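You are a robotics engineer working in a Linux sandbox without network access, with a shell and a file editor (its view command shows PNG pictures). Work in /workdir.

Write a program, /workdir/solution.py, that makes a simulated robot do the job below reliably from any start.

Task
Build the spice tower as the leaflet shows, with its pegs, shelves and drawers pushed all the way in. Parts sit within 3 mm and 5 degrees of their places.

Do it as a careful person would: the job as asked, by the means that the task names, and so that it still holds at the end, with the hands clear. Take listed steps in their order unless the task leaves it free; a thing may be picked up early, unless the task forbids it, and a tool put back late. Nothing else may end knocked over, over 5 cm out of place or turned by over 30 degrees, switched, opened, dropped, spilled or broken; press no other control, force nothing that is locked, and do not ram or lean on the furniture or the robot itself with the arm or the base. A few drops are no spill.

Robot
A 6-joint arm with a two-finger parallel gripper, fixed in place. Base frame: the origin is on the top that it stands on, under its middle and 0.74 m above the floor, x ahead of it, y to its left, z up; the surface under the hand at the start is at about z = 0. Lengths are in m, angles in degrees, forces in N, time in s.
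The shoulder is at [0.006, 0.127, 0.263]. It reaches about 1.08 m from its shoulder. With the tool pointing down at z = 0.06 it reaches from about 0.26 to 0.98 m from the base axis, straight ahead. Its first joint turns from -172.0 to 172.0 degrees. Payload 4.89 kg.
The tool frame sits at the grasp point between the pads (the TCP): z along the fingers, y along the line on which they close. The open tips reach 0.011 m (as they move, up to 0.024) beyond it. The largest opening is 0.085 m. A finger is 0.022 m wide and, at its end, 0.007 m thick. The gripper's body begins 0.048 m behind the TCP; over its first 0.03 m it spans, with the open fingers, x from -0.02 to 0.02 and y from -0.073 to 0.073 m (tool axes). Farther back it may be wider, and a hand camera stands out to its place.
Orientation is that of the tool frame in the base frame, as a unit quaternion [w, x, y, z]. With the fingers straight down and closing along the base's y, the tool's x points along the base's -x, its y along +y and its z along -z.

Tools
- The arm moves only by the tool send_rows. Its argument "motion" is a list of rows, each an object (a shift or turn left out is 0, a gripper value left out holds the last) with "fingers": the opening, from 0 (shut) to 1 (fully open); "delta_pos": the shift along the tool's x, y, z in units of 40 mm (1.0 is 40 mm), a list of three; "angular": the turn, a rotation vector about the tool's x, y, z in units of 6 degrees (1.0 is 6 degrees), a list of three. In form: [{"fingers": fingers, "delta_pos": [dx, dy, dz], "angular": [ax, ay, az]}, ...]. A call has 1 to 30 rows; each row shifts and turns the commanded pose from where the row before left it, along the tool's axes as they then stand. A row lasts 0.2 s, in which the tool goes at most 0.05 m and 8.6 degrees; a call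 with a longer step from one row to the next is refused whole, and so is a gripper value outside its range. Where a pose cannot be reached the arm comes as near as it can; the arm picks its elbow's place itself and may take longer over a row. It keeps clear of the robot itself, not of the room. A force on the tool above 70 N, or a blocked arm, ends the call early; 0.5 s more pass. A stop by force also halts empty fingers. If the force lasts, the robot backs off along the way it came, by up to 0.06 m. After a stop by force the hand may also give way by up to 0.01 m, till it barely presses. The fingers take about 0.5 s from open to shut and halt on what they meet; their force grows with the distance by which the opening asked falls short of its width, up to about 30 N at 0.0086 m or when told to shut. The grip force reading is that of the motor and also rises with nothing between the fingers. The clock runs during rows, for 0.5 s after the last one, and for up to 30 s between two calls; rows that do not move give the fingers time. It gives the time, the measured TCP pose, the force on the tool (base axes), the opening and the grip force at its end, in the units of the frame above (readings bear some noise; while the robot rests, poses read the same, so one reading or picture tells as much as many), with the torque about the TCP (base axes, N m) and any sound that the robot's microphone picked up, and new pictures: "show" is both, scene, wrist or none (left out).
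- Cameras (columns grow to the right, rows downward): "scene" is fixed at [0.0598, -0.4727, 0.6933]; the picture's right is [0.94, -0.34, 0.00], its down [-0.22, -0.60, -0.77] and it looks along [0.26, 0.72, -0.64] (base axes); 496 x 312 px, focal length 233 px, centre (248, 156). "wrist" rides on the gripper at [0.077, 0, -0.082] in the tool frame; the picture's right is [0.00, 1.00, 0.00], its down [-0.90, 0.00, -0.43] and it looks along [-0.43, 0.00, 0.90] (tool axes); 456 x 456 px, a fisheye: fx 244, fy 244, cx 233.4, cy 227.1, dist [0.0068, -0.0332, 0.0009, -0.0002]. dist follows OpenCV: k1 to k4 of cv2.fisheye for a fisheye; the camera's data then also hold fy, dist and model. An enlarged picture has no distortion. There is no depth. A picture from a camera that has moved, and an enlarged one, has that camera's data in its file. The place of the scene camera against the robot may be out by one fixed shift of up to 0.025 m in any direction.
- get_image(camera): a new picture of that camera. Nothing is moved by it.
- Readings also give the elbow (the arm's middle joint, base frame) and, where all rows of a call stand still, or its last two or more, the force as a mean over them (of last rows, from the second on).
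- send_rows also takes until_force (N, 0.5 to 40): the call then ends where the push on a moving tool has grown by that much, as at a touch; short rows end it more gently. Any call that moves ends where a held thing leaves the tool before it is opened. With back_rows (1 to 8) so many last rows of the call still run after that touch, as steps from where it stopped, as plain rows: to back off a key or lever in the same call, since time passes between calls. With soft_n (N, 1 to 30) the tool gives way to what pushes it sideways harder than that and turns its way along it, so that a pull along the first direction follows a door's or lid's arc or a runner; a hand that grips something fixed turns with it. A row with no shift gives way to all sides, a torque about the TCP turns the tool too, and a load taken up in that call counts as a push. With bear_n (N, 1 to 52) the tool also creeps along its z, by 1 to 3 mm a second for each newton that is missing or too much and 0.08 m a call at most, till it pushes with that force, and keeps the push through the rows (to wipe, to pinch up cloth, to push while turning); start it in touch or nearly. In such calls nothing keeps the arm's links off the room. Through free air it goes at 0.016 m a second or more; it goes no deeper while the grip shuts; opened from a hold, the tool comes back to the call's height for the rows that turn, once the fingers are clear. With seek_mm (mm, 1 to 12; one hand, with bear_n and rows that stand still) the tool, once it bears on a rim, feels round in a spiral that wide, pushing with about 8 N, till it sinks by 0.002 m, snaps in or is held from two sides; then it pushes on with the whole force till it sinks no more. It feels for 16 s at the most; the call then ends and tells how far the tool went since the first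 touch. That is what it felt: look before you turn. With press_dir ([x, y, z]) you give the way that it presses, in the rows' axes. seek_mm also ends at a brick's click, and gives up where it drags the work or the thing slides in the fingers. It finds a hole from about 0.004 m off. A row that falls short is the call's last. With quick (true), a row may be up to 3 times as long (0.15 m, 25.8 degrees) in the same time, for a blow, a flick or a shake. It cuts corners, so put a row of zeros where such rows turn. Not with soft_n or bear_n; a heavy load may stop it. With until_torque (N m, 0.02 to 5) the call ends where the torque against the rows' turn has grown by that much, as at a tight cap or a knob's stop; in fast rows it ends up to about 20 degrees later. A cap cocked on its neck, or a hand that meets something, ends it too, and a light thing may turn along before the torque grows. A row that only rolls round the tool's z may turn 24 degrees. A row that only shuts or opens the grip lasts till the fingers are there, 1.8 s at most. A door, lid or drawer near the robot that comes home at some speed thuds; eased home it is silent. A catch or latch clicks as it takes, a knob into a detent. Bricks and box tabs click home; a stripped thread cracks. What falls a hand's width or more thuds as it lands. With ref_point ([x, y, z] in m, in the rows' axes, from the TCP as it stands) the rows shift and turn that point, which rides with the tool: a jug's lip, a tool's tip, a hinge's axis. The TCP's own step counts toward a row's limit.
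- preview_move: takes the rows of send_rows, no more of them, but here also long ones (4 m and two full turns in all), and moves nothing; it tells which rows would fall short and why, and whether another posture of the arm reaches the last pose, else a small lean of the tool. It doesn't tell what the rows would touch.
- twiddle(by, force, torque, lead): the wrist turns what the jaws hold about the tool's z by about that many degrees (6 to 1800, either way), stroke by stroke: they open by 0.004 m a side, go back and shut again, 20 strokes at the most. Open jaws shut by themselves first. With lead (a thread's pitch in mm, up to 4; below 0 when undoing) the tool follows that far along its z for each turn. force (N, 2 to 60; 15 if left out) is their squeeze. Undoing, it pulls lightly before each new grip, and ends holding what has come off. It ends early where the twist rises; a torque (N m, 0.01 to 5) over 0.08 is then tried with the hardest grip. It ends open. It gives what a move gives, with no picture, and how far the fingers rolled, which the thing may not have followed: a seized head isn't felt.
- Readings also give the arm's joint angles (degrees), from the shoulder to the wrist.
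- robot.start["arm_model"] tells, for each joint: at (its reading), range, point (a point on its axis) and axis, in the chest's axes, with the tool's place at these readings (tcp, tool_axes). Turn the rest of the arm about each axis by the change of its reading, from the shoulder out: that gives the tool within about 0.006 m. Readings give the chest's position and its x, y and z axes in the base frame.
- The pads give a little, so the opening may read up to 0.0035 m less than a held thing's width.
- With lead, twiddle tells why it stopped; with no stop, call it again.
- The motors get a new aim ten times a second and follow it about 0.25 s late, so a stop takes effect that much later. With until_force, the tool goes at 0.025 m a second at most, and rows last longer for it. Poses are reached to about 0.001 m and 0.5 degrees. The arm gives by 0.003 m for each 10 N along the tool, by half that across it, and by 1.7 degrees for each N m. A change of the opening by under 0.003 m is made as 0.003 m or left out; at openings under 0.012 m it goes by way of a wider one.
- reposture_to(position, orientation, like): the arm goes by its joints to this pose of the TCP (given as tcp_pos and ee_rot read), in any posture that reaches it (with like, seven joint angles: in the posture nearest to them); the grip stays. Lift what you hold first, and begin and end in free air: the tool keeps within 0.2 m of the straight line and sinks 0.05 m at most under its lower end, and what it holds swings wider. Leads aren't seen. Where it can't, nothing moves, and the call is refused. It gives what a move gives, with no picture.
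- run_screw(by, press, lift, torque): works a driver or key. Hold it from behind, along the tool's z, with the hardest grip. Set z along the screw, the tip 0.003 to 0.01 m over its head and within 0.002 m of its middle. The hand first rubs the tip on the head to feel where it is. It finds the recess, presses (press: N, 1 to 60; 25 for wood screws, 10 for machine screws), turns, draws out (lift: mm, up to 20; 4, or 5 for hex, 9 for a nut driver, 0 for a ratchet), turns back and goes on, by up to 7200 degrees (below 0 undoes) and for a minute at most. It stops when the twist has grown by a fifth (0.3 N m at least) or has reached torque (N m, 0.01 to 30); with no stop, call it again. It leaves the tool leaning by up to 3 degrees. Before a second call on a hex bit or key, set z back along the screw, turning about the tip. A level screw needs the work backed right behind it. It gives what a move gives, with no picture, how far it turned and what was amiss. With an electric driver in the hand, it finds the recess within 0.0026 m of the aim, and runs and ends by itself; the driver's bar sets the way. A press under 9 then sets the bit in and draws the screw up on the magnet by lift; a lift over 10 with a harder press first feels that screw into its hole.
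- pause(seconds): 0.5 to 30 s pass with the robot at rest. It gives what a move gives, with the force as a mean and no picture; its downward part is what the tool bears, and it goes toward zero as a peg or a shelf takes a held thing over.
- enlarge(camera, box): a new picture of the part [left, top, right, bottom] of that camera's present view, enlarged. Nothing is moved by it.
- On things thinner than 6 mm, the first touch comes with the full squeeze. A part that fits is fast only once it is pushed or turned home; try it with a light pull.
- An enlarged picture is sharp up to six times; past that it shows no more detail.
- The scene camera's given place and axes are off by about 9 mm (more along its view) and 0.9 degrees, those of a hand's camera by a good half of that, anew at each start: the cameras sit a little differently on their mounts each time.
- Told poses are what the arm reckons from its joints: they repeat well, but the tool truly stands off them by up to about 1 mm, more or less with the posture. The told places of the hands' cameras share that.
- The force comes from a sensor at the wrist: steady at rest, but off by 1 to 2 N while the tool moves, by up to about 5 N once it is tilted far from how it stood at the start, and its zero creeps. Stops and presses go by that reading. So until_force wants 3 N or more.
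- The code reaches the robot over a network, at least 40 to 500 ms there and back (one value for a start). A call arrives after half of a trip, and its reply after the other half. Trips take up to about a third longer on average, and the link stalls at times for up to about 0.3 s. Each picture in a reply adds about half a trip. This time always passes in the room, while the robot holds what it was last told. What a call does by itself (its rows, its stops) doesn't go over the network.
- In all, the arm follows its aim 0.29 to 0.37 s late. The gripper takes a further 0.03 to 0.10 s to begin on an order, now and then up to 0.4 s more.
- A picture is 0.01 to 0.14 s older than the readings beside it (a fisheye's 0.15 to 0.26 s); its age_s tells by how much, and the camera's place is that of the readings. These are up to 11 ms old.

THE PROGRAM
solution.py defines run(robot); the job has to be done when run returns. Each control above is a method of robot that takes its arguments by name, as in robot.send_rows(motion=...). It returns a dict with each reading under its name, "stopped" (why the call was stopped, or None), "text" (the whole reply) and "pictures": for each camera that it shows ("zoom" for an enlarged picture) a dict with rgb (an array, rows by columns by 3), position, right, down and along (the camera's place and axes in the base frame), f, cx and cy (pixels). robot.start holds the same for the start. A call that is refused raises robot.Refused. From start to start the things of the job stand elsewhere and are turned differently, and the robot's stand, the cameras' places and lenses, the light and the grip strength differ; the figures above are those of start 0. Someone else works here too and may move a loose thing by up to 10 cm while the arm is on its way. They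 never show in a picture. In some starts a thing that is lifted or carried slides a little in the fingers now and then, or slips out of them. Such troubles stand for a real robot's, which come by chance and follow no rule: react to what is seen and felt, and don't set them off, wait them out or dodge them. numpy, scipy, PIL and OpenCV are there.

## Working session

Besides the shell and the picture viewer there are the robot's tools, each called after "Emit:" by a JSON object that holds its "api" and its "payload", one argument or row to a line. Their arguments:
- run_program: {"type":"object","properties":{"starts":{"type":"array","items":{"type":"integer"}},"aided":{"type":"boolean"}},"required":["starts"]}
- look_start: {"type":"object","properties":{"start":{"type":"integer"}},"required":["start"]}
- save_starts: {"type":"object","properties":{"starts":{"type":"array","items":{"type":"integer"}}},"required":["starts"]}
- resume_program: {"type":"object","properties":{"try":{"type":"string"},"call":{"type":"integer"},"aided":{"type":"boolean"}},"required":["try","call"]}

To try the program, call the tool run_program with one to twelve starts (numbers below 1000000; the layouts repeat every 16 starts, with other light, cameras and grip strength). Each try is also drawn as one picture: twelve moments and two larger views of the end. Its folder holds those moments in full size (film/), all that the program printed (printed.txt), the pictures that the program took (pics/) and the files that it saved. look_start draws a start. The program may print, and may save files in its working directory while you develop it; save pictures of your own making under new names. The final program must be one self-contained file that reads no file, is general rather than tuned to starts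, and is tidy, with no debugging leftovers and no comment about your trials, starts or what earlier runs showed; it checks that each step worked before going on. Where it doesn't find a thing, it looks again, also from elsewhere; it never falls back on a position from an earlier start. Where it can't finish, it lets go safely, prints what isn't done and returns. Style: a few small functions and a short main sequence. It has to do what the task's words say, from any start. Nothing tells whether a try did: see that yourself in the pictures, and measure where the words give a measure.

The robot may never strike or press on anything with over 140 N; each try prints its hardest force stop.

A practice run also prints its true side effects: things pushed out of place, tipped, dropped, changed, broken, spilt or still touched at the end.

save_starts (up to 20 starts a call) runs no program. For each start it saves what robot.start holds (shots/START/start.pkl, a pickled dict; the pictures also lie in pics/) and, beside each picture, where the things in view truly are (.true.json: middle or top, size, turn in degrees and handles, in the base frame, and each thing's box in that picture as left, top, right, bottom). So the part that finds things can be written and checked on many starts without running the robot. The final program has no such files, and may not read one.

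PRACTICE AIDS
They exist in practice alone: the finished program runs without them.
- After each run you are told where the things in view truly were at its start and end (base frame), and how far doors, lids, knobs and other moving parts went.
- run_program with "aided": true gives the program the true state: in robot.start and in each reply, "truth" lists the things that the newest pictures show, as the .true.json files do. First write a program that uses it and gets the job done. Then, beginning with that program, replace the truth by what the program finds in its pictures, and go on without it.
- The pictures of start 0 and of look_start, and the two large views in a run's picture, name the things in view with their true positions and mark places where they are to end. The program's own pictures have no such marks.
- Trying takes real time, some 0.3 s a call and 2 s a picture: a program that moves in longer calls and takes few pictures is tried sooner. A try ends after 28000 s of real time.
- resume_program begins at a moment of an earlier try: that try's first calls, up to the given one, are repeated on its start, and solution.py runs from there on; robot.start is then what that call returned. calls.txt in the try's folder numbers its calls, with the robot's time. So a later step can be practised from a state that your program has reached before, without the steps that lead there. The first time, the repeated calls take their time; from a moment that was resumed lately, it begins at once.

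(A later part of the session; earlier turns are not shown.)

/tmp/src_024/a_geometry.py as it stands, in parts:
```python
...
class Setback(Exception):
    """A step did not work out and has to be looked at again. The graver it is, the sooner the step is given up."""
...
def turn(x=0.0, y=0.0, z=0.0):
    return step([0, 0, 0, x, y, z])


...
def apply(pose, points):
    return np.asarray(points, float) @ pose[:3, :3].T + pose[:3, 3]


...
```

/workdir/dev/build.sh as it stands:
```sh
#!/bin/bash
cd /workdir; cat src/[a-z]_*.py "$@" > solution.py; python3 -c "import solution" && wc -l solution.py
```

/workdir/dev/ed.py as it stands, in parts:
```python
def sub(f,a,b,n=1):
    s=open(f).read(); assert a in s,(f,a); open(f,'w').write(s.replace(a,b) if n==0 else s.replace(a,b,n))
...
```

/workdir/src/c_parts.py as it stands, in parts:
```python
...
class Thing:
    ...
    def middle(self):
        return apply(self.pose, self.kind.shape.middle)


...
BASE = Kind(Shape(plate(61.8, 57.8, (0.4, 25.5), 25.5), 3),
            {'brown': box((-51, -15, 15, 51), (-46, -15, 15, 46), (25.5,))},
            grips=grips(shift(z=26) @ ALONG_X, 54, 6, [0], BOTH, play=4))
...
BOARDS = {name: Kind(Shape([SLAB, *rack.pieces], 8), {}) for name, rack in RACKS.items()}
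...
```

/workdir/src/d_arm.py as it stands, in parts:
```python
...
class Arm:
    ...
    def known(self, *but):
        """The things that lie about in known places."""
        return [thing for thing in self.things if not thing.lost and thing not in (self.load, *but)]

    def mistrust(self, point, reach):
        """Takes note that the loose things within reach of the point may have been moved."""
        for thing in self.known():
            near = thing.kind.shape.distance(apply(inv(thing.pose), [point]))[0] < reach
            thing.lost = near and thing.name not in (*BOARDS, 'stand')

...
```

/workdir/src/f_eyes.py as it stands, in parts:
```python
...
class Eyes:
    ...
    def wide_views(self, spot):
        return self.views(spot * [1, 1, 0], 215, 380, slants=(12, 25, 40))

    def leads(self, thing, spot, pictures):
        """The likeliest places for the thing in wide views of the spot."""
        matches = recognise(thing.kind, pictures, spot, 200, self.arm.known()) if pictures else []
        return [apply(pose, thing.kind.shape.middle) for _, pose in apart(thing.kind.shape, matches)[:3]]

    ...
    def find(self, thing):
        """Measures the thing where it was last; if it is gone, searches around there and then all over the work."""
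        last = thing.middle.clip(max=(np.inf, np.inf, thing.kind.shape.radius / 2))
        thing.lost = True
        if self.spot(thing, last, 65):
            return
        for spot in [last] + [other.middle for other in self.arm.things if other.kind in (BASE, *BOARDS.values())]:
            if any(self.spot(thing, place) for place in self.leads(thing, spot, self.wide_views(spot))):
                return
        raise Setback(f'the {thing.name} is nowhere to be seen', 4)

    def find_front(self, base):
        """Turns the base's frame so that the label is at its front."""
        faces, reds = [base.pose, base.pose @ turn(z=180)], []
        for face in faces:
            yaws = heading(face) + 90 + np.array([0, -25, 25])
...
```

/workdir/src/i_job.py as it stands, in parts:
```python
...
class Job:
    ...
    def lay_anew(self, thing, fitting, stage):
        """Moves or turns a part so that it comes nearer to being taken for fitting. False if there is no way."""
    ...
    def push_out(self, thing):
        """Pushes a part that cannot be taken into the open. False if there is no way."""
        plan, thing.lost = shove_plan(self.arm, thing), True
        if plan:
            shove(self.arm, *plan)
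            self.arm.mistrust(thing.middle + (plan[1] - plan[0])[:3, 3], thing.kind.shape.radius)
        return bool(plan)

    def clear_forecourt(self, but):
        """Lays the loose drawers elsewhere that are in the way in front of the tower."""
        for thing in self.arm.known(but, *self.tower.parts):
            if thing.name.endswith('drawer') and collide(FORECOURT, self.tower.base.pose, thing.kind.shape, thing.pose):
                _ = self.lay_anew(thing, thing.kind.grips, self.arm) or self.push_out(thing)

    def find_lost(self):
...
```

```bash
cd /workdir; cat src/g_plan.py
```

```text
# ---------------------------------------------------------------- choosing grips and places

STEEPEST = -0.35    # things are taken up and laid down with the tool pointing down by at least this much


def room(arm, thing, stations):
    """The least clearance over tool poses and openings; it gives up at the first that has none."""
    gap = np.inf
    for pose, width in stations:
        gap = min(gap, -np.inf if joints_for(pose) is None else arm.clearance(pose, width, ignore=thing))
        if gap <= 0:
            break
    return gap


def lifting(thing, pose, grip):
    """The poses through which a thing is lifted. If it swivels in the grip, it is first reared up on its far end."""
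    shape, poses = thing.kind.shape, [pose]
    if grip.swivels:
        pads, axis = (pose @ grip.pose)[:3, 3], unit(np.cross(pose[:3, 2], (0, 0, 1)))
        poses = [shape.set_on(swung(pose, pads, axis * angle), shape.foot(pose) + angle / 20)
                 for angle in np.linspace(0, max(tilt(pose) - 20, 0), 16)]
    return poses + [shift(z=25) @ poses[-1]]


def room_to_take(arm, thing, pose, grip):
    """The clearance for taking the thing up, or laying it down, at this pose."""
    tool = pose @ grip.pose
    if tool[2, 2] > STEEPEST or room(arm, thing, [(tool, grip.opening)]) <= 0:
        return -np.inf
    poses = lifting(thing, pose, grip)
    return room(arm, thing, [(tool @ shift(z=-back), grip.opening) for back in (0, 30, 60)]
                + [(lifted @ grip.pose, grip.width) for lifted in poses[:-1:3] + poses[-1:]])


def short_of(kind, seat, left):
    """The pose of a part that has so far left to go to its seat."""
    return seat @ shift(*-left * unit(np.array(kind.entry, float)))


def room_to_fit(arm, thing, seat, grip):
    """The clearance for putting the thing into its seat, and how much is then left to push."""
    kind, length, seat = thing.kind, norm(thing.kind.entry), shift(z=thing.kind.lift) @ seat
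    for left in np.linspace(0.65, 1, 4) * kind.pushed if kind.pushed else [0]:
        tool = short_of(kind, seat, left) @ grip.pose
        gap = room(arm, thing, [(tool @ shift(z=-back), grip.opening) for back in (0, 30, 60)]
                   + [(short_of(kind, seat, far) @ grip.pose, grip.width) for far in (left, length, length + 40)])
        if gap > 0:
            break
    return gap, left


def choose_push(arm, thing, seat):
    """A way to push the part into its seat for which the hand has room, if there is one."""
    for push in thing.kind.pushes:
        if room(arm, thing, [(short_of(thing.kind, seat, far) @ push.pose, push.width) for far in (4, 70)]) > 0:
            return push


def obstacles(arm, thing, height):
    """The shapes and poses of what a thing at this height has to keep off; above a board, only its rack counts."""
    return [(RACKS[other.name] if other.name in BOARDS and height > 4 else other.kind.shape, other.pose)
            for other in arm.known(thing) if other.name not in BOARDS or height < 19] \
        + [(FORECOURT, other.pose) for other in arm.things if other.kind is BASE and thing.name.endswith('drawer')]


def free_space(arm, thing, pose):
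    """How far the thing, at this pose, is from all others."""
    own = thing.kind.shape
    return min(min(shape.distance(apply(inv(place) @ pose, own.points)).min(),
                   norm(outside(apply(inv(pose) @ place, shape.points), own.low, own.high), axis=1).min())
               for shape, place in obstacles(arm, thing, own.foot(pose)))


def fitting_grips(arm, thing, seat):
    return [grip for grip in thing.kind.grips if grip.final and room_to_fit(arm, thing, seat, grip)[0] > 0]


def taking_grips(arm, thing, pose, candidates):
    return (grip for grip in candidates if room_to_take(arm, thing, pose, grip) > 0)


def untried(thing, candidates):
    """Those of the grips that have not come to nothing twice on the thing where it lies."""
    here = [grip for grip, place in thing.tries if norm(place - thing.middle) < 8]
    return [grip for grip in candidates if here.count(grip) < 2]


def choose_part(arm, loose, seat):
    """Which of these like parts to take for the seat, the grips that fit there, and one that takes it as it lies."""
    fitting = fitting_grips(arm, loose[0], seat)
    for thing in loose:
        for grip in taking_grips(arm, thing, thing.pose, untried(thing, fitting)):
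            return thing, fitting, grip
    return loose[0], fitting, None


def inland(arm, spots):
    """How far the spots lie within the part of the table that the things of the job span."""
    corners = np.vstack([apply(thing.pose, thing.kind.shape.corners) for thing in arm.known() if thing.kind is not STAND])
    rim = ConvexHull(corners[corners[:, 2] < 10, :2]).equations
    return -(spots[..., :2] @ rim[:, :2].T + rim[:, 2]).max(-1)


def spare_spots(arm, thing):
    """Roomy spots on the boards and on the table between the things of the job, near to the thing if possible."""
    boards = [other.pose for other in arm.things if other.name in BOARDS]
    spots = np.vstack([apply(board, box(tuple(range(-400, 401, 25)), tuple(range(-300, 301, 25)), (0,))) for board in boards])
    spots = spots[inland(arm, spots) > 45]
    spots[:, 2] = 8 * np.any([(abs(apply(inv(board), spots)[:, :2]) < 92).all(1) for board in boards], axis=0)
    merits = -norm(spots - thing.middle, axis=1) / 25
    for height in (0, 8):
        level = spots[:, 2] == height
        gaps = [shape.distance(apply(inv(place), spots[level] + (0, 0, 5))) for shape, place in obstacles(arm, thing, height)]
        merits[level] += np.min(gaps, axis=0).clip(max=thing.kind.shape.radius + 45)
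    for _ in range(8):
        spot = spots[merits.argmax()]
        merits[norm(spots - spot, axis=1) < 70] = -np.inf
        yield spot


def spare_poses(arm, thing):
    """Poses in which the thing could be laid, at the spare spots or about where it is; roomy and near ones first."""
    shape = thing.kind.shape
    spots = [*spare_spots(arm, thing), (*thing.middle[:2], shape.foot(thing.pose))]
    stands = [shift(*spot) @ turn(z=yaw) for spot in spots for yaw in range(0, 360, 30)]
    poses = [stand @ lying(shape, lie, 0) for lie in thing.kind.lies[:4] for stand in stands]
    if thing.kind is SIDE:
        board = next(other.pose for other in arm.things if other.name == 'panel board')
        poses = [board @ shift(x, y) @ turn(z=yaw + way) @ lying(shape, lie, 24) for lie in SIDE.lies[2:4] for way in BOTH
                 for x, y in ((-10, 66), (-30, 80), (10, 80)) for yaw in (0, 15, -15, 30, -30, 45, -45)] + poses
    spaces = [(min(free_space(arm, thing, pose), 40), norm(apply(pose, shape.middle) - thing.middle), pose) for pose in poses]
    return [pose for space, _, pose in sorted(spaces, key=lambda entry: entry[1] / 12 - entry[0]) if space > 4]


def lettings_go(arm, thing, poses, candidates):
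    """Grips, each with a pose in which it can let the thing go so that it settles in one of these poses."""
    shape = thing.kind.shape
    for (lift, *tilts), grip in itertools.product(thing.kind.drops, candidates):
        swing = swung(shift(), shape.middle, grip.pose[:3, :2] @ tilts)
        for pose in poses:
            if (pose @ swing @ grip.pose)[2, 2] < STEEPEST:
                tilted = shape.set_on(pose @ swing, shape.foot(pose) + lift)
                if hand_shape(round(grip.width)).foot(tilted @ grip.pose) > shape.foot(pose) + 1 \
                        and room_to_take(arm, thing, tilted, grip) > 0.7:
                    yield grip, tilted


def takers(arm, thing):
    """All grips that take the thing as it lies, the most upright first."""
    return sorted(taking_grips(arm, thing, thing.pose, untried(thing, [grip for grip in thing.kind.grips if not grip.swivels])),
                  key=lambda grip: round((thing.pose @ grip.pose)[2, 2], 1))


def regrip_plan(arm, thing, candidates, fitting):
    """One of the grips and a pose to let the part go in, on the shortest way to a fitting grip; None if there is none."""
    poses, useful = spare_poses(arm, thing), fitting
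    for _ in range(3 if candidates else 0):
        goals = [pose for pose in poses if any(taking_grips(arm, thing, shift(z=-0.7) @ pose, useful))]
        for plan in lettings_go(arm, thing, goals, candidates):
            return plan
        useful = [grip for grip in thing.kind.grips if any(lettings_go(arm, thing, goals, [grip]))]


def shove_merit(arm, thing, way):
    """How good a push by this shift would be: the thing should stay clear of the others and become easy to take."""
    gaps = [free_space(arm, thing, shift(*way * share + (0, 0, 1)) @ thing.pose) for share in (0.25, 0.5, 0.75, 1)]
    merit = 2 * min(inland(arm, thing.middle + way), 20) + RANDOM.normal(0, 5)
    if min(gaps) < 0.5:
        return merit + 5 * np.minimum(gaps, 2).sum() - norm(way) - 50
    return merit + min(gaps[-1], 40) + 50 * any(taking_grips(arm, thing, shift(*way) @ thing.pose, thing.kind.grips[::3]))


def shove_plan(arm, thing):
    """Where the shut fingers begin and end a push that takes the thing into the open; None if they have no room."""
    shape, hand = thing.kind.shape, hand_shape(0)
    ways = [turn(z=yaw)[:3, 0] * far for yaw in range(0, 360, 15) for far in (25, 60)]
    for way in sorted(ways, key=lambda way: -shove_merit(arm, thing, way))[:24]:
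        frame = shift(*thing.middle) @ turn(z=np.degrees(np.arctan2(way[1], way[0])))
        outline = apply(inv(frame) @ thing.pose, shape.points)
        outline = outline[abs(outline[:, 1]) < 12]
        rear = outline[outline[:, 0] < outline[:, 0].min() + 8]
        for height, cant, lean, roll in itertools.product((rear[:, 2].min() + 2, rear[:, 2].max() - 3), (0, 25, -25, 45, -45),
                                                          (0, -25, 25, -45), (90, -90, 0, 180)):
            posture = turn(x=cant) @ turn(y=lean) @ turn(z=roll) @ DOWN @ shift(z=-fingertips(0))
            tools = [frame @ hand.set_on(shift(rear[:, 0].min() + far) @ posture, height) for far in np.linspace(-16, norm(way) - 8, 4)]
            if room(arm, None, [(tools[0] @ shift(z=-back), 0) for back in (0, 30, 60)]) > 0 \
                    and room(arm, thing, [(tool, 0) for tool in (*tools, tools[-1] @ shift(z=-60))]) > 0:
                return tools[0], tools[-1]


def staged(arm, things):
    """A stand-in for the arm that has to keep clear of these things."""
    stage = copy(arm)
    stage.things = things
    return stage


def rehearse(arm, site):
    """Whether the arm has room to fit every part, with the tower at this site."""
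    stage = staged(arm, [replace(thing, pose=site if thing.kind is BASE else thing.pose) for thing in arm.things])
    left = list(stage.things)
    for name, kind, place in PLAN:
        thing, fitting, grip = choose_part(stage, [thing for thing in left if thing.name == name], site @ place)
        racked = kind is SIDE and abs(thing.pose[2, 1]) > 0.9
        if not fitting or (racked and not grip) or (kind.pushed and not choose_push(stage, thing, site @ place)):
            return False
        left.remove(thing)
        thing.pose = site @ place
    return True


def workable(arm, site, slack):
    """Whether the tower can be built at this site, even if it stands a little off."""
    return all(rehearse(arm, site @ step(np.multiply(slack, (x, y, 0, 0, 0, z))))
               for x, y, z in ((0, 0, 0), (2, 2, 1), (-2, 2, -1), (2, -2, -1), (-2, -2, 1)))


def choose_site(arm, base):
    """A grip for the base and a site between the boards at which the tower can be built."""
    first, second = (thing.pose[:3, 3] for thing in arm.things if thing.name in BOARDS)
    gap = shift(*(first + second)[:2] / 2) @ turn(z=np.degrees(np.arctan2(*(second - first)[1::-1])))
    for yaw, x, y in sorted(itertools.product(range(-180, 180, 20), (0, -30, 30), (-20, 20, -60, 60)),
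                            key=lambda site: abs(site[0]) + abs(site[1]) + abs(site[2]) / 2):
        site = gap @ shift(x, y) @ turn(z=yaw - 90)
        if free_space(arm, base, site) > 15 and workable(arm, site, 5):
            for grip in taking_grips(arm, base, site, taking_grips(arm, base, base.pose, BASE.grips)):
                return grip, site
    raise Setback('there is no site at which the arm can build the tower')


def hinders(arm, leaflet, pose):
    """Whether the leaflet, at this pose, is in the way of the arm's shoulder while the hand is over the boards."""
    stage = staged(arm, [replace(thing, pose=pose) if thing is leaflet else thing for thing in arm.things])
    spots = [apply(thing.pose, spot) for thing in arm.things if thing.name in BOARDS for spot in box(70, 100, (400,))]
    tools = [shift(*spot) @ turn(z=np.degrees(np.arctan2(spot[1], spot[0]))) @ DOWN for spot in spots]
    return any(stage.clearance(tool) < 0 for tool in tools if arm.clearance(tool, ignore=leaflet) > 0)
```

```bash
cd /workdir; cat dev/ed.py; python3 - <<'EOF'
exec(open('dev/ed.py').read())
sub(F, '''        """Measures the thing where it was last; if it is gone, searches around there and then all over the work."""
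        last = thing.middle.clip(max=(np.inf, np.inf, thing.kind.shape.radius / 2))
        thing.lost = True
        if self.spot(thing, last, 65):
            return
        for spot in [last] + [other.middle for other in self.arm.things if other.kind in (BASE, *BOARDS.values())]:
            if any(self.spot(thing, place) for place in self.leads(thing, spot, self.wide_views(spot))):
                return
        raise Setback(f'the {thing.name} is nowhere to be seen', 4)
''', '''        """Measures the thing where it was last; if it is gone, searches around there and then all over the work."""
        last = thing.middle.clip(max=(np.inf, np.inf, thing.kind.shape.radius / 2))
        thing.lost = True
        if self.spot(thing, last, 65):
            return
        for spot in [last] + [other.middle for other in self.arm.things if other.kind in (BASE, *BOARDS.values())]:
            if any(self.spot(thing, place) for place in self.leads(thing, spot, self.wide_views(spot))):
                return
        for base in [other for other in self.arm.known() if other.kind is BASE]:
            if any(self.spot(thing, apply(base.pose @ turn(z=yaw), (85, 0, 10)), 75) for yaw in range(0, 360, 90)):
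                return
        self.arm.mistrust(last, 250)
        raise Setback(f'the {thing.name} is nowhere to be seen', 3)
''')
sub(I, '''                _ = self.lay_anew(thing, thing.kind.grips, self.arm) or self.push_out(thing)
''', '''                if not self.lay_anew(thing, thing.kind.grips, self.arm):
                    self.push_out(thing)
''')
EOF
dev/build.sh dev/x_log.py; python3 -c "import solution"; cp -r src /tmp/src_025; timeout 500 python3 dev/t10.py 0 10 3 2>&1 | tail -5
```

```text
def sub(f,a,b,n=1):
    s=open(f).read(); assert a in s,(f,a); open(f,'w').write(s.replace(a,b) if n==0 else s.replace(a,b,n))
def cut(f,a,b,new):
    s=open(f).read(); i=s.index(a); j=s.index(b,i) if b else len(s); open(f,'w').write(s[:i]+new+s[j:])
A,B,C,D,E,F,G,H,I=sorted(__import__('glob').glob('/workdir/src/[a-i]_*.py'))
1906 solution.py
3 e-pe41 e-ye16 si:G0 si:G2 to:G0 pe:G0 pe:G0 sh:G1 sh:G1 gr:r2G0 ye:G1 bl:G1 16
```

Emit:
{"api": "run_program", "payload": {
  "starts": [49,50,51,59,1025,1051,1021,1046,1,3,9,14],
  "aided": true
}}

```text
start 49: the program ran to its end; ended at 1222 s after 571 calls; force stops 0; side effects: none; picture: runs/028_start49/film.png
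truly, at the start (base frame, m): spice tower base middle [0.386, -0.52, 0.013], turned -76.0 degrees; grooved side middle [0.338, -0.748, 0.051], turned -177.0 degrees; locking peg middle [0.469, -0.704, 0.017], turned -40.0 degrees; sliding shelf middle [0.357, -0.312, 0.024], turned 92.0 degrees; grooved side middle [0.39, -0.744, 0.051], turned -177.0 degrees; locking peg middle [0.487, -0.637, 0.017], turned 93.0 degrees; sliding shelf middle [0.354, -0.202, 0.024], turned 92.0 degrees; tower top middle [0.53, -0.832, 0.027], turned -31.0 degrees; green spice drawer middle [0.491, -0.252, 0.032], turned 92.0 degrees; yellow spice drawer middle [0.494, -0.1, 0.028], turned 98.0 degrees; blue spice drawer middle [0.494, -0.34, 0.032], turned 92.0 degrees; tower drawer board middle [0.428, -0.254, 0.01], turned 92.0 degrees
truly, at the end (base frame, m): spice tower base middle [0.409, -0.498, 0.013], turned 0.0 degrees; grooved side middle [0.442, -0.497, 0.118], turned 0.0 degrees; locking peg middle [0.446, -0.498, 0.209], turned 0.0 degrees; sliding shelf middle [0.41, -0.502, 0.079], turned 0.0 degrees; grooved side middle [0.377, -0.497, 0.118], turned 180.0 degrees; locking peg middle [0.374, -0.497, 0.209], turned 180.0 degrees; sliding shelf middle [0.409, -0.502, 0.137], turned 0.0 degrees; tower top middle [0.409, -0.497, 0.209], turned 0.0 degrees; green spice drawer middle [0.409, -0.512, 0.05], turned 0.0 degrees; yellow spice drawer middle [0.41, -0.512, 0.107], turned 0.0 degrees; blue spice drawer middle [0.41, -0.512, 0.165], turned 0.0 degrees; spice tower leaflet middle [0.131, -0.569, 0.133], turned 100.0 degrees
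[339] Setback: the shelf did not come up as it should.
[570] The tower is built.

start 50: the program ran to its end; ended at 1491 s after 585 calls; force stops 0; side effects: none; picture: runs/028_start50/film.png
truly, at the start (base frame, m): spice tower base middle [0.467, -0.46, 0.013], turned 164.0 degrees; grooved side middle [0.21, -0.388, 0.051], turned 90.0 degrees; locking peg middle [0.355, -0.42, 0.013], turned -166.0 degrees; sliding shelf middle [0.689, -0.395, 0.024], turned -13.0 degrees; grooved side middle [0.21, -0.44, 0.051], turned 90.0 degrees; locking peg middle [0.305, -0.522, 0.017], turned 67.0 degrees; sliding shelf middle [0.796, -0.42, 0.024], turned -13.0 degrees; tower top middle [0.112, -0.543, 0.027], turned 136.0 degrees; green spice drawer middle [0.712, -0.54, 0.032], turned -13.0 degrees; yellow spice drawer middle [0.856, -0.585, 0.029], turned 25.0 degrees; blue spice drawer middle [0.627, -0.521, 0.032], turned -13.0 degrees; spice tower leaflet middle [0.507, -0.184, 0.133], turned -6.0 degrees; tower panel board middle [0.21, -0.48, 0.012], turned 0.0 degrees
truly, at the end (base frame, m): spice tower base middle [0.467, -0.499, 0.013], turned -90.0 degrees; grooved side middle [0.467, -0.532, 0.118], turned -90.0 degrees; locking peg middle [0.467, -0.462, 0.209], turned 90.0 degrees; sliding shelf middle [0.462, -0.498, 0.079], turned -90.0 degrees; grooved side middle [0.467, -0.466, 0.118], turned 90.0 degrees; locking peg middle [0.467, -0.535, 0.209], turned -90.0 degrees; sliding shelf middle [0.462, -0.499, 0.137], turned -90.0 degrees; tower top middle [0.467, -0.499, 0.209], turned 90.0 degrees; green spice drawer middle [0.452, -0.499, 0.05], turned -90.0 degrees; yellow spice drawer middle [0.452, -0.499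, 0.107], turned -90.0 degrees; blue spice drawer middle [0.452, -0.499, 0.165], turned -90.0 degrees; spice tower leaflet middle [0.507, -0.184, 0.133], turned -6.0 degrees
[584] The tower is built.

start 51: the program ran to its end; ended at 1461 s after 622 calls; force stops 0; side effects: none; picture: runs/028_start51/film.png
truly, at the start (base frame, m): spice tower base middle [0.457, -0.447, 0.013], turned 106.0 degrees; grooved side middle [0.21, -0.388, 0.051], turned 90.0 degrees; locking peg middle [0.351, -0.454, 0.007], turned -86.0 degrees; sliding shelf middle [0.666, -0.395, 0.024], turned -6.0 degrees; grooved side middle [0.21, -0.44, 0.051], turned 90.0 degrees; locking peg middle [0.321, -0.553, 0.017], turned -46.0 degrees; sliding shelf middle [0.775, -0.405, 0.024], turned -6.0 degrees; tower top middle [0.136, -0.585, 0.027], turned 29.0 degrees; green spice drawer middle [0.707, -0.535, 0.032], turned -6.0 degrees; yellow spice drawer middle [0.856, -0.589, 0.028], turned -29.0 degrees; blue spice drawer middle [0.62, -0.527, 0.032], turned -6.0 degrees; spice tower leaflet middle [0.465, -0.181, 0.133], turned 5.0 degrees
truly, at the end (base frame, m): spice tower base middle [0.457, -0.447, 0.013], turned 106.0 degrees; grooved side middle [0.447, -0.416, 0.118], turned 106.0 degrees; locking peg middle [0.446, -0.413, 0.209], turned 106.0 degrees; sliding shelf middle [0.461, -0.446, 0.079], turned 106.0 degrees; grooved side middle [0.465, -0.479, 0.118], turned -74.0 degrees; locking peg middle [0.466, -0.482, 0.209], turned -74.0 degrees; sliding shelf middle [0.461, -0.446, 0.137], turned 106.0 degrees; tower top middle [0.456, -0.447, 0.209], turned -74.0 degrees; green spice drawer middle [0.471, -0.443, 0.05], turned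 106.0 degrees; yellow spice drawer middle [0.47, -0.443, 0.107], turned 106.0 degrees; blue spice drawer middle [0.471, -0.443, 0.165], turned 106.0 degrees; spice tower leaflet middle [0.465, -0.181, 0.133], turned 5.0 degrees
[88] Setback: the peg did not come up as it should.
[336] Setback: the shelf slipped out of the fingers.
[621] The tower is built.

start 59: the program ran to its end; ended at 2292 s after 720 calls; force stops 0; side effects: ch peg1 on the floor; picture: runs/028_start59/film.png
truly, at the start (base frame, m): spice tower base middle [0.375, -0.437, 0.013], turned -158.0 degrees; grooved side middle [0.104, -0.327, 0.051], turned 89.0 degrees; locking peg middle [0.214, -0.46, 0.017], turned -62.0 degrees; sliding shelf middle [0.587, -0.307, 0.024], turned -10.0 degrees; grooved side middle [0.103, -0.379, 0.051], turned 89.0 degrees; locking peg middle [0.144, -0.454, 0.017], turned -31.0 degrees; sliding shelf middle [0.696, -0.327, 0.024], turned -10.0 degrees; tower top middle [0.028, -0.49, 0.027], turned 32.0 degrees; green spice drawer middle [0.617, -0.451, 0.032], turned -10.0 degrees; yellow spice drawer middle [0.753, -0.482, 0.03], turned 96.0 degrees; blue spice drawer middle [0.53, -0.435, 0.032], turned -10.0 degrees; spice tower leaflet middle [0.383, -0.125, 0.133], turned 2.0 degrees; tower drawer board middle [0.628, -0.389, 0.01], turned -10.0 degrees; tower panel board middle [0.103, -0.419, 0.012], turned -1.0 degrees
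truly, at the end (base frame, m): spice tower base middle [0.367, -0.423, 0.013], turned -87.0 degrees; grooved side middle [0.369, -0.456, 0.118], turned -87.0 degrees; locking peg middle [0.365, -0.387, 0.209], turned 93.0 degrees; sliding shelf middle [0.587, -0.307, 0.024], turned -10.0 degrees; grooved side middle [0.365, -0.39, 0.118], turned 93.0 degrees; sliding shelf middle [0.696, -0.327, 0.024], turned -10.0 degrees; tower top middle [0.367, -0.423, 0.209], turned 94.0 degrees; green spice drawer middle [0.617, -0.451, 0.032], turned -10.0 degrees; yellow spice drawer middle [0.753, -0.482, 0.03], turned 96.0 degrees; blue spice drawer middle [0.53, -0.435, 0.032], turned -10.0 degrees; spice tower leaflet middle [0.397, -0.134, 0.133], turned 1.0 degrees
[193] Setback: the fingers met something on their way to the top.
[204] Setback: the fingers met something on their way to the top.
[216] Setback: the fingers met something on their way to the top.
[229] Setback: the fingers met something on their way to the top.
[241] Setback: the fingers met something on their way to the top.
[252] Setback: the fingers met something on their way to the top.
[263] Setback: the fingers met something on their way to the top.
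[274] Setback: the fingers met something on their way to the top.
[286] Setback: the fingers met something on their way to the top.
[298] Setback: the fingers met something on their way to the top.
[381] Setback: the peg slipped out of the fingers.
[451] Setback: the peg is nowhere to be seen.
[539] Setback: the peg is nowhere to be seen.
[616] Setback: the peg is nowhere to be seen.
[696] Setback: the peg is nowhere to be seen.
[696] Not done: peg, shelf, shelf, green drawer, yellow drawer, blue drawer

start 1025: the program ran to its end; ended at 1428 s after 569 calls; force stops 0; side effects: none; picture: runs/028_start1025/film.png
truly, at the start (base frame, m): spice tower base middle [0.386, -0.52, 0.013], turned -76.0 degrees; grooved side middle [0.338, -0.748, 0.051], turned -177.0 degrees; locking peg middle [0.469, -0.704, 0.017], turned -40.0 degrees; sliding shelf middle [0.357, -0.312, 0.024], turned 92.0 degrees; grooved side middle [0.39, -0.744, 0.051], turned -177.0 degrees; locking peg middle [0.487, -0.637, 0.017], turned 93.0 degrees; sliding shelf middle [0.354, -0.202, 0.024], turned 92.0 degrees; tower top middle [0.53, -0.832, 0.027], turned -31.0 degrees; green spice drawer middle [0.491, -0.252, 0.032], turned 92.0 degrees; yellow spice drawer middle [0.494, -0.1, 0.028], turned 98.0 degrees; blue spice drawer middle [0.494, -0.34, 0.032], turned 92.0 degrees; spice tower leaflet middle [0.131, -0.569, 0.133], turned 100.0 degrees
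truly, at the end (base frame, m): spice tower base middle [0.409, -0.499, 0.013], turned 0.0 degrees; grooved side middle [0.443, -0.499, 0.118], turned 0.0 degrees; locking peg middle [0.446, -0.499, 0.209], turned 0.0 degrees; sliding shelf middle [0.41, -0.504, 0.079], turned 0.0 degrees; grooved side middle [0.376, -0.499, 0.118], turned -180.0 degrees; locking peg middle [0.373, -0.499, 0.209], turned -180.0 degrees; sliding shelf middle [0.41, -0.504, 0.137], turned 0.0 degrees; tower top middle [0.409, -0.499, 0.209], turned -180.0 degrees; green spice drawer middle [0.41, -0.515, 0.05], turned 2.0 degrees; yellow spice drawer middle [0.409, -0.514, 0.107], turned 0.0 degrees; blue spice drawer middle [0.411, -0.628, 0.032], turned 1.0 degrees; tower panel board middle [0.43, -0.742, 0.012], turned 93.0 degrees; spice tower leaflet middle [0.131, -0.569, 0.133], turned 100.0 degrees; tower drawer board middle [0.428, -0.255, 0.01], turned 92.0 degrees
[86] Setback: the base is not where it was.
[536] Setback: the blue drawer did not come up as it should.
[565] Setback: the hand has no room to put the blue drawer in.
[565] Setback: there is no clear way for the arm.
[565] Setback: there is no clear way for the arm.
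[565] Setback: there is no clear way for the arm.
[565] Setback: there is no clear way for the arm.
[565] Setback: there is no clear way for the arm.
[565] Setback: there is no clear way for the arm.
[565] Setback: there is no clear way for the arm.
[565] Setback: there is no clear way for the arm.
[565] Setback: there is no clear way for the arm.
[565] Setback: there is no clear way for the arm.
[565] Not done: blue drawer
[565] Setback: there is no clear way for the arm.
[565] Setback: there is no clear way for the arm.
[565] Setback: there is no clear way for the arm.
[565] Setback: there is no clear way for the arm.
[565] Setback: there is no clear way for the arm.
[565] Setback: there is no clear way for the arm.

start 1051: the program ran to its end; ended at 1389 s after 600 calls; force stops 0; side effects: none; picture: runs/028_start1051/film.png
truly, at the start (base frame, m): spice tower base middle [0.374, -0.437, 0.013], turned -158.0 degrees; grooved side middle [0.103, -0.327, 0.051], turned 89.0 degrees; locking peg middle [0.214, -0.461, 0.017], turned -62.0 degrees; sliding shelf middle [0.587, -0.307, 0.024], turned -10.0 degrees; grooved side middle [0.103, -0.379, 0.051], turned 89.0 degrees; locking peg middle [0.143, -0.454, 0.017], turned -31.0 degrees; sliding shelf middle [0.695, -0.327, 0.024], turned -10.0 degrees; tower top middle [0.028, -0.49, 0.027], turned 32.0 degrees; green spice drawer middle [0.617, -0.451, 0.032], turned -10.0 degrees; yellow spice drawer middle [0.753, -0.483, 0.03], turned 96.0 degrees; blue spice drawer middle [0.53, -0.435, 0.032], turned -10.0 degrees; spice tower leaflet middle [0.383, -0.125, 0.133], turned 2.0 degrees; tower drawer board middle [0.628, -0.389, 0.01], turned -10.0 degrees
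truly, at the end (base frame, m): spice tower base middle [0.368, -0.425, 0.013], turned -87.0 degrees; grooved side middle [0.37, -0.458, 0.118], turned -87.0 degrees; locking peg middle [0.367, -0.39, 0.209], turned 93.0 degrees; sliding shelf middle [0.364, -0.425, 0.079], turned -87.0 degrees; grooved side middle [0.367, -0.393, 0.118], turned 93.0 degrees; locking peg middle [0.371, -0.462, 0.209], turned -87.0 degrees; tower top middle [0.369, -0.425, 0.209], turned 93.0 degrees; green spice drawer middle [0.354, -0.427, 0.05], turned -87.0 degrees; blue spice drawer middle [0.354, -0.427, 0.165], turned -87.0 degrees; spice tower leaflet middle [0.387, -0.132, 0.133], turned 2.0 degrees
[417] Setback: the yellow drawer is not where it was.
[452] Setback: the yellow drawer slipped out of the fingers.
[575] The tower is built.

start 1021: the program ran to its end; ended at 1324 s after 586 calls; force stops 0; side effects: none; picture: runs/028_start1021/film.png
truly, at the start (base frame, m): spice tower base middle [0.452, -0.362, 0.013], turned -118.0 degrees; grooved side middle [0.21, -0.338, 0.051], turned 90.0 degrees; locking peg middle [0.263, -0.469, 0.017], turned -59.0 degrees; sliding shelf middle [0.652, -0.329, 0.024], turned -3.0 degrees; grooved side middle [0.21, -0.39, 0.051], turned 90.0 degrees; locking peg middle [0.333, -0.502, 0.017], turned 111.0 degrees; sliding shelf middle [0.762, -0.335, 0.024], turned -3.0 degrees; tower top middle [0.13, -0.533, 0.027], turned -148.0 degrees; green spice drawer middle [0.699, -0.468, 0.032], turned -3.0 degrees; yellow spice drawer middle [0.852, -0.343, 0.029], turned 180.0 degrees; blue spice drawer middle [0.611, -0.463, 0.032], turned -3.0 degrees; spice tower leaflet middle [0.499, -0.134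, 0.133], turned 0.0 degrees; tower drawer board middle [0.703, -0.405, 0.01], turned -3.0 degrees; tower panel board middle [0.21, -0.43, 0.012], turned 0.0 degrees
truly, at the end (base frame, m): spice tower base middle [0.467, -0.437, 0.013], turned -87.0 degrees; grooved side middle [0.469, -0.469, 0.118], turned -87.0 degrees; locking peg middle [0.465, -0.401, 0.209], turned 93.0 degrees; sliding shelf middle [0.462, -0.437, 0.079], turned -87.0 degrees; grooved side middle [0.465, -0.404, 0.118], turned 93.0 degrees; locking peg middle [0.469, -0.473, 0.209], turned -87.0 degrees; sliding shelf middle [0.462, -0.437, 0.137], turned -87.0 degrees; tower top middle [0.467, -0.437, 0.209], turned -87.0 degrees; green spice drawer middle [0.452, -0.437, 0.05], turned -87.0 degrees; yellow spice drawer middle [0.452, -0.438, 0.107], turned -87.0 degrees; blue spice drawer middle [0.452, -0.438, 0.165], turned -87.0 degrees; spice tower leaflet middle [0.501, -0.135, 0.133], turned 0.0 degrees
[296] Setback: the fingers met something on their way to the shelf.
[307] Setback: the fingers met something on their way to the shelf.
[561] The tower is built.

start 1046: the program ran to its end; ended at 1304 s after 593 calls; force stops 0; side effects: none; picture: runs/028_start1046/film.png
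truly, at the start (base frame, m): spice tower base middle [0.431, -0.446, 0.013], turned -132.0 degrees; grooved side middle [0.204, -0.378, 0.051], turned 88.0 degrees; locking peg middle [0.288, -0.477, 0.017], turned -14.0 degrees; sliding shelf middle [0.655, -0.407, 0.024], turned 0.0 degrees; grooved side middle [0.203, -0.43, 0.051], turned 88.0 degrees; locking peg middle [0.326, -0.562, 0.017], turned 159.0 degrees; sliding shelf middle [0.765, -0.407, 0.024], turned 0.0 degrees; tower top middle [0.16, -0.565, 0.027], turned -36.0 degrees; green spice drawer middle [0.71, -0.543, 0.032], turned 0.0 degrees; yellow spice drawer middle [0.879, -0.487, 0.024], turned 179.0 degrees; blue spice drawer middle [0.622, -0.543, 0.032], turned 0.0 degrees; spice tower leaflet middle [0.444, -0.176, 0.133], turned 7.0 degrees; tower panel board middle [0.202, -0.47, 0.012], turned -2.0 degrees
truly, at the end (base frame, m): spice tower base middle [0.456, -0.494, 0.013], turned -91.0 degrees; grooved side middle [0.456, -0.527, 0.118], turned -91.0 degrees; locking peg middle [0.456, -0.53, 0.209], turned -91.0 degrees; sliding shelf middle [0.451, -0.494, 0.079], turned -91.0 degrees; grooved side middle [0.457, -0.461, 0.118], turned 89.0 degrees; locking peg middle [0.457, -0.459, 0.209], turned 89.0 degrees; sliding shelf middle [0.451, -0.494, 0.137], turned -91.0 degrees; tower top middle [0.456, -0.494, 0.209], turned -91.0 degrees; green spice drawer middle [0.441, -0.494, 0.05], turned -91.0 degrees; yellow spice drawer middle [0.441, -0.494, 0.107], turned -91.0 degrees; blue spice drawer middle [0.441, -0.494, 0.165], turned -91.0 degrees; spice tower leaflet middle [0.444, -0.176, 0.133], turned 7.0 degrees
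[592] The tower is built.

start 1: the program ran to its end; ended at 1213 s after 551 calls; force stops 0; side effects: none; picture: runs/028_start1/film.png
truly, at the start (base frame, m): spice tower base middle [0.386, -0.52, 0.013], turned -76.0 degrees; grooved side middle [0.338, -0.748, 0.051], turned -177.0 degrees; locking peg middle [0.469, -0.704, 0.017], turned -40.0 degrees; sliding shelf middle [0.357, -0.312, 0.024], turned 92.0 degrees; grooved side middle [0.39, -0.744, 0.051], turned -177.0 degrees; locking peg middle [0.487, -0.637, 0.017], turned 93.0 degrees; sliding shelf middle [0.354, -0.202, 0.024], turned 92.0 degrees; tower top middle [0.53, -0.832, 0.027], turned -31.0 degrees; green spice drawer middle [0.491, -0.252, 0.032], turned 92.0 degrees; yellow spice drawer middle [0.494, -0.1, 0.028], turned 98.0 degrees; blue spice drawer middle [0.494, -0.34, 0.032], turned 92.0 degrees; tower drawer board middle [0.428, -0.254, 0.01], turned 92.0 degrees
truly, at the end (base frame, m): spice tower base middle [0.409, -0.499, 0.013], turned 1.0 degrees; grooved side middle [0.442, -0.498, 0.118], turned 1.0 degrees; locking peg middle [0.445, -0.498, 0.209], turned 1.0 degrees; sliding shelf middle [0.409, -0.503, 0.079], turned 1.0 degrees; grooved side middle [0.376, -0.498, 0.118], turned -179.0 degrees; locking peg middle [0.373, -0.498, 0.209], turned -180.0 degrees; sliding shelf middle [0.409, -0.503, 0.137], turned 1.0 degrees; tower top middle [0.409, -0.498, 0.209], turned 1.0 degrees; green spice drawer middle [0.409, -0.513, 0.05], turned 1.0 degrees; yellow spice drawer middle [0.41, -0.513, 0.107], turned 1.0 degrees; blue spice drawer middle [0.41, -0.513, 0.165], turned 1.0 degrees; spice tower leaflet middle [0.131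, -0.569, 0.133], turned 100.0 degrees
[550] The tower is built.

start 3: the program ran to its end; ended at 1755 s after 763 calls; force stops 0; side effects: none; picture: runs/028_start3/film.png
truly, at the start (base frame, m): spice tower base middle [0.457, -0.447, 0.013], turned 106.0 degrees; grooved side middle [0.21, -0.388, 0.051], turned 90.0 degrees; locking peg middle [0.351, -0.454, 0.007], turned -86.0 degrees; sliding shelf middle [0.666, -0.395, 0.024], turned -6.0 degrees; grooved side middle [0.21, -0.44, 0.051], turned 90.0 degrees; locking peg middle [0.321, -0.553, 0.017], turned -46.0 degrees; sliding shelf middle [0.775, -0.405, 0.024], turned -6.0 degrees; tower top middle [0.136, -0.585, 0.027], turned 29.0 degrees; green spice drawer middle [0.707, -0.535, 0.032], turned -6.0 degrees; yellow spice drawer middle [0.856, -0.589, 0.028], turned -29.0 degrees; blue spice drawer middle [0.62, -0.527, 0.032], turned -6.0 degrees; spice tower leaflet middle [0.465, -0.181, 0.133], turned 5.0 degrees
truly, at the end (base frame, m): spice tower base middle [0.458, -0.449, 0.013], turned 106.0 degrees; grooved side middle [0.448, -0.417, 0.118], turned 106.0 degrees; locking peg middle [0.467, -0.483, 0.209], turned -74.0 degrees; sliding shelf middle [0.462, -0.447, 0.079], turned 106.0 degrees; grooved side middle [0.466, -0.48, 0.118], turned -74.0 degrees; locking peg middle [0.447, -0.414, 0.209], turned 106.0 degrees; sliding shelf middle [0.462, -0.447, 0.137], turned 106.0 degrees; tower top middle [0.457, -0.448, 0.209], turned 106.0 degrees; green spice drawer middle [0.471, -0.444, 0.05], turned 106.0 degrees; yellow spice drawer middle [0.471, -0.444, 0.107], turned 106.0 degrees; blue spice drawer middle [0.471, -0.444, 0.165],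 turned 106.0 degrees
[223] Setback: the peg is not in its place.
[340] Setback: the peg slipped out of the fingers.
[603] Setback: the yellow drawer slipped out of the fingers.
[762] The tower is built.

start 9: the program ran to its end; ended at 1240 s after 558 calls; force stops 0; side effects: none; picture: runs/028_start9/film.png
truly, at the start (base frame, m): spice tower base middle [0.386, -0.461, 0.013], turned 81.0 degrees; grooved side middle [0.388, -0.69, 0.051], turned 180.0 degrees; locking peg middle [0.509, -0.535, 0.007], turned -54.0 degrees; sliding shelf middle [0.384, -0.26, 0.024], turned 92.0 degrees; grooved side middle [0.44, -0.69, 0.051], turned 180.0 degrees; locking peg middle [0.515, -0.626, 0.017], turned -128.0 degrees; sliding shelf middle [0.38, -0.15, 0.024], turned 92.0 degrees; tower top middle [0.54, -0.74, 0.027], turned 90.0 degrees; green spice drawer middle [0.518, -0.2, 0.032], turned 92.0 degrees; yellow spice drawer middle [0.499, -0.017, 0.024], turned -88.0 degrees; blue spice drawer middle [0.521, -0.288, 0.032], turned 92.0 degrees; tower drawer board middle [0.455, -0.203, 0.01], turned 92.0 degrees
truly, at the end (base frame, m): spice tower base middle [0.488, -0.445, 0.013], turned 3.0 degrees; grooved side middle [0.521, -0.443, 0.118], turned 3.0 degrees; locking peg middle [0.524, -0.443, 0.209], turned 3.0 degrees; sliding shelf middle [0.488, -0.45, 0.079], turned 3.0 degrees; grooved side middle [0.455, -0.446, 0.118], turned -177.0 degrees; locking peg middle [0.452, -0.447, 0.209], turned -178.0 degrees; sliding shelf middle [0.488, -0.45, 0.137], turned 3.0 degrees; tower top middle [0.488, -0.445, 0.209], turned 3.0 degrees; green spice drawer middle [0.489, -0.46, 0.05], turned 3.0 degrees; yellow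 spice drawer middle [0.489, -0.46, 0.107], turned 2.0 degrees; blue spice drawer middle [0.495, -0.581, 0.032], turned 3.0 degrees; tower panel board middle [0.48, -0.69, 0.012], turned 90.0 degrees; spice tower leaflet middle [0.175, -0.486, 0.133], turned 84.0 degrees; tower drawer board middle [0.455, -0.203, 0.01], turned 92.0 degrees
[409] Setback: the green drawer slipped out of the fingers.
[554] Setback: the hand has no room to put the blue drawer in.
[554] Setback: there is no clear way for the arm.
[554] Setback: there is no clear way for the arm.
[554] Setback: there is no clear way for the arm.
[554] Setback: there is no clear way for the arm.
[554] Setback: there is no clear way for the arm.
[554] Setback: there is no clear way for the arm.
[554] Setback: there is no clear way for the arm.
[554] Setback: there is no clear way for the arm.
[554] Setback: there is no clear way for the arm.
[554] Setback: there is no clear way for the arm.
[554] Setback: there is no clear way for the arm.
[554] Not done: blue drawer
[554] Setback: there is no clear way for the arm.
[554] Setback: there is no clear way for the arm.
[554] Setback: there is no clear way for the arm.
[554] Setback: there is no clear way for the arm.
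[554] Setback: there is no clear way for the arm.
[554] Setback: there is no clear way for the arm.

start 14: the program ran to its end; ended at 2884 s after 1460 calls; force stops 0; side effects: none; picture: runs/028_start14/film.png
truly, at the start (base frame, m): spice tower base middle [0.421, -0.412, 0.013], turned 63.0 degrees; grooved side middle [0.16, -0.388, 0.051], turned 90.0 degrees; locking peg middle [0.296, -0.57, 0.009], turned 80.0 degrees; sliding shelf middle [0.633, -0.377, 0.024], turned -6.0 degrees; grooved side middle [0.16, -0.44, 0.051], turned 90.0 degrees; locking peg middle [0.237, -0.565, 0.017], turned 0.0 degrees; sliding shelf middle [0.742, -0.389, 0.024], turned -6.0 degrees; tower top middle [0.064, -0.55, 0.027], turned 85.0 degrees; green spice drawer middle [0.673, -0.518, 0.032], turned -6.0 degrees; yellow spice drawer middle [0.785, -0.536, 0.032], turned -97.0 degrees; blue spice drawer middle [0.586, -0.509, 0.032], turned -6.0 degrees; spice tower leaflet middle [0.424, -0.182, 0.133], turned -6.0 degrees
truly, at the end (base frame, m): spice tower base middle [0.421, -0.487, 0.013], turned -87.0 degrees; grooved side middle [0.423, -0.52, 0.118], turned -87.0 degrees; locking peg middle [0.423, -0.524, 0.209], turned -87.0 degrees; grooved side middle [0.42, -0.455, 0.118], turned 93.0 degrees; locking peg middle [0.42, -0.452, 0.209], turned 93.0 degrees; tower top middle [0.422, -0.488, 0.209], turned -87.0 degrees; green spice drawer middle [0.407, -0.488, 0.05], turned -87.0 degrees; yellow spice drawer middle [0.407, -0.488, 0.107], turned -87.0 degrees; blue spice drawer middle [0.407, -0.489, 0.165], turned -87.0 degrees; spice tower leaflet middle [0.427, -0.185, 0.133], turned -6.0 degrees
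[217] Setback: the top slipped out of the fingers.
[231] Setback: the top slipped out of the fingers.
[267] Setback: the peg is not where it was.
[313] Setback: the peg is not where it was.
[401] Setback: the fingers met something on their way to the shelf.
[412] Setback: the fingers met something on their way to the shelf.
[423] Setback: the fingers met something on their way to the shelf.
[434] Setback: the fingers met something on their way to the shelf.
[540] Setback: the shelf cannot be taken the right way.
[594] Setback: the shelf slipped out of the fingers.
[700] Setback: the shelf cannot be taken the right way.
[805] Setback: the shelf cannot be taken the right way.
[911] Setback: the shelf cannot be taken the right way.
[1016] Setback: the shelf cannot be taken the right way.
[1109] Setback: the shelf cannot be taken the right way.
[1158] Setback: the green drawer is not where it was.
[1436] The tower is built.
```

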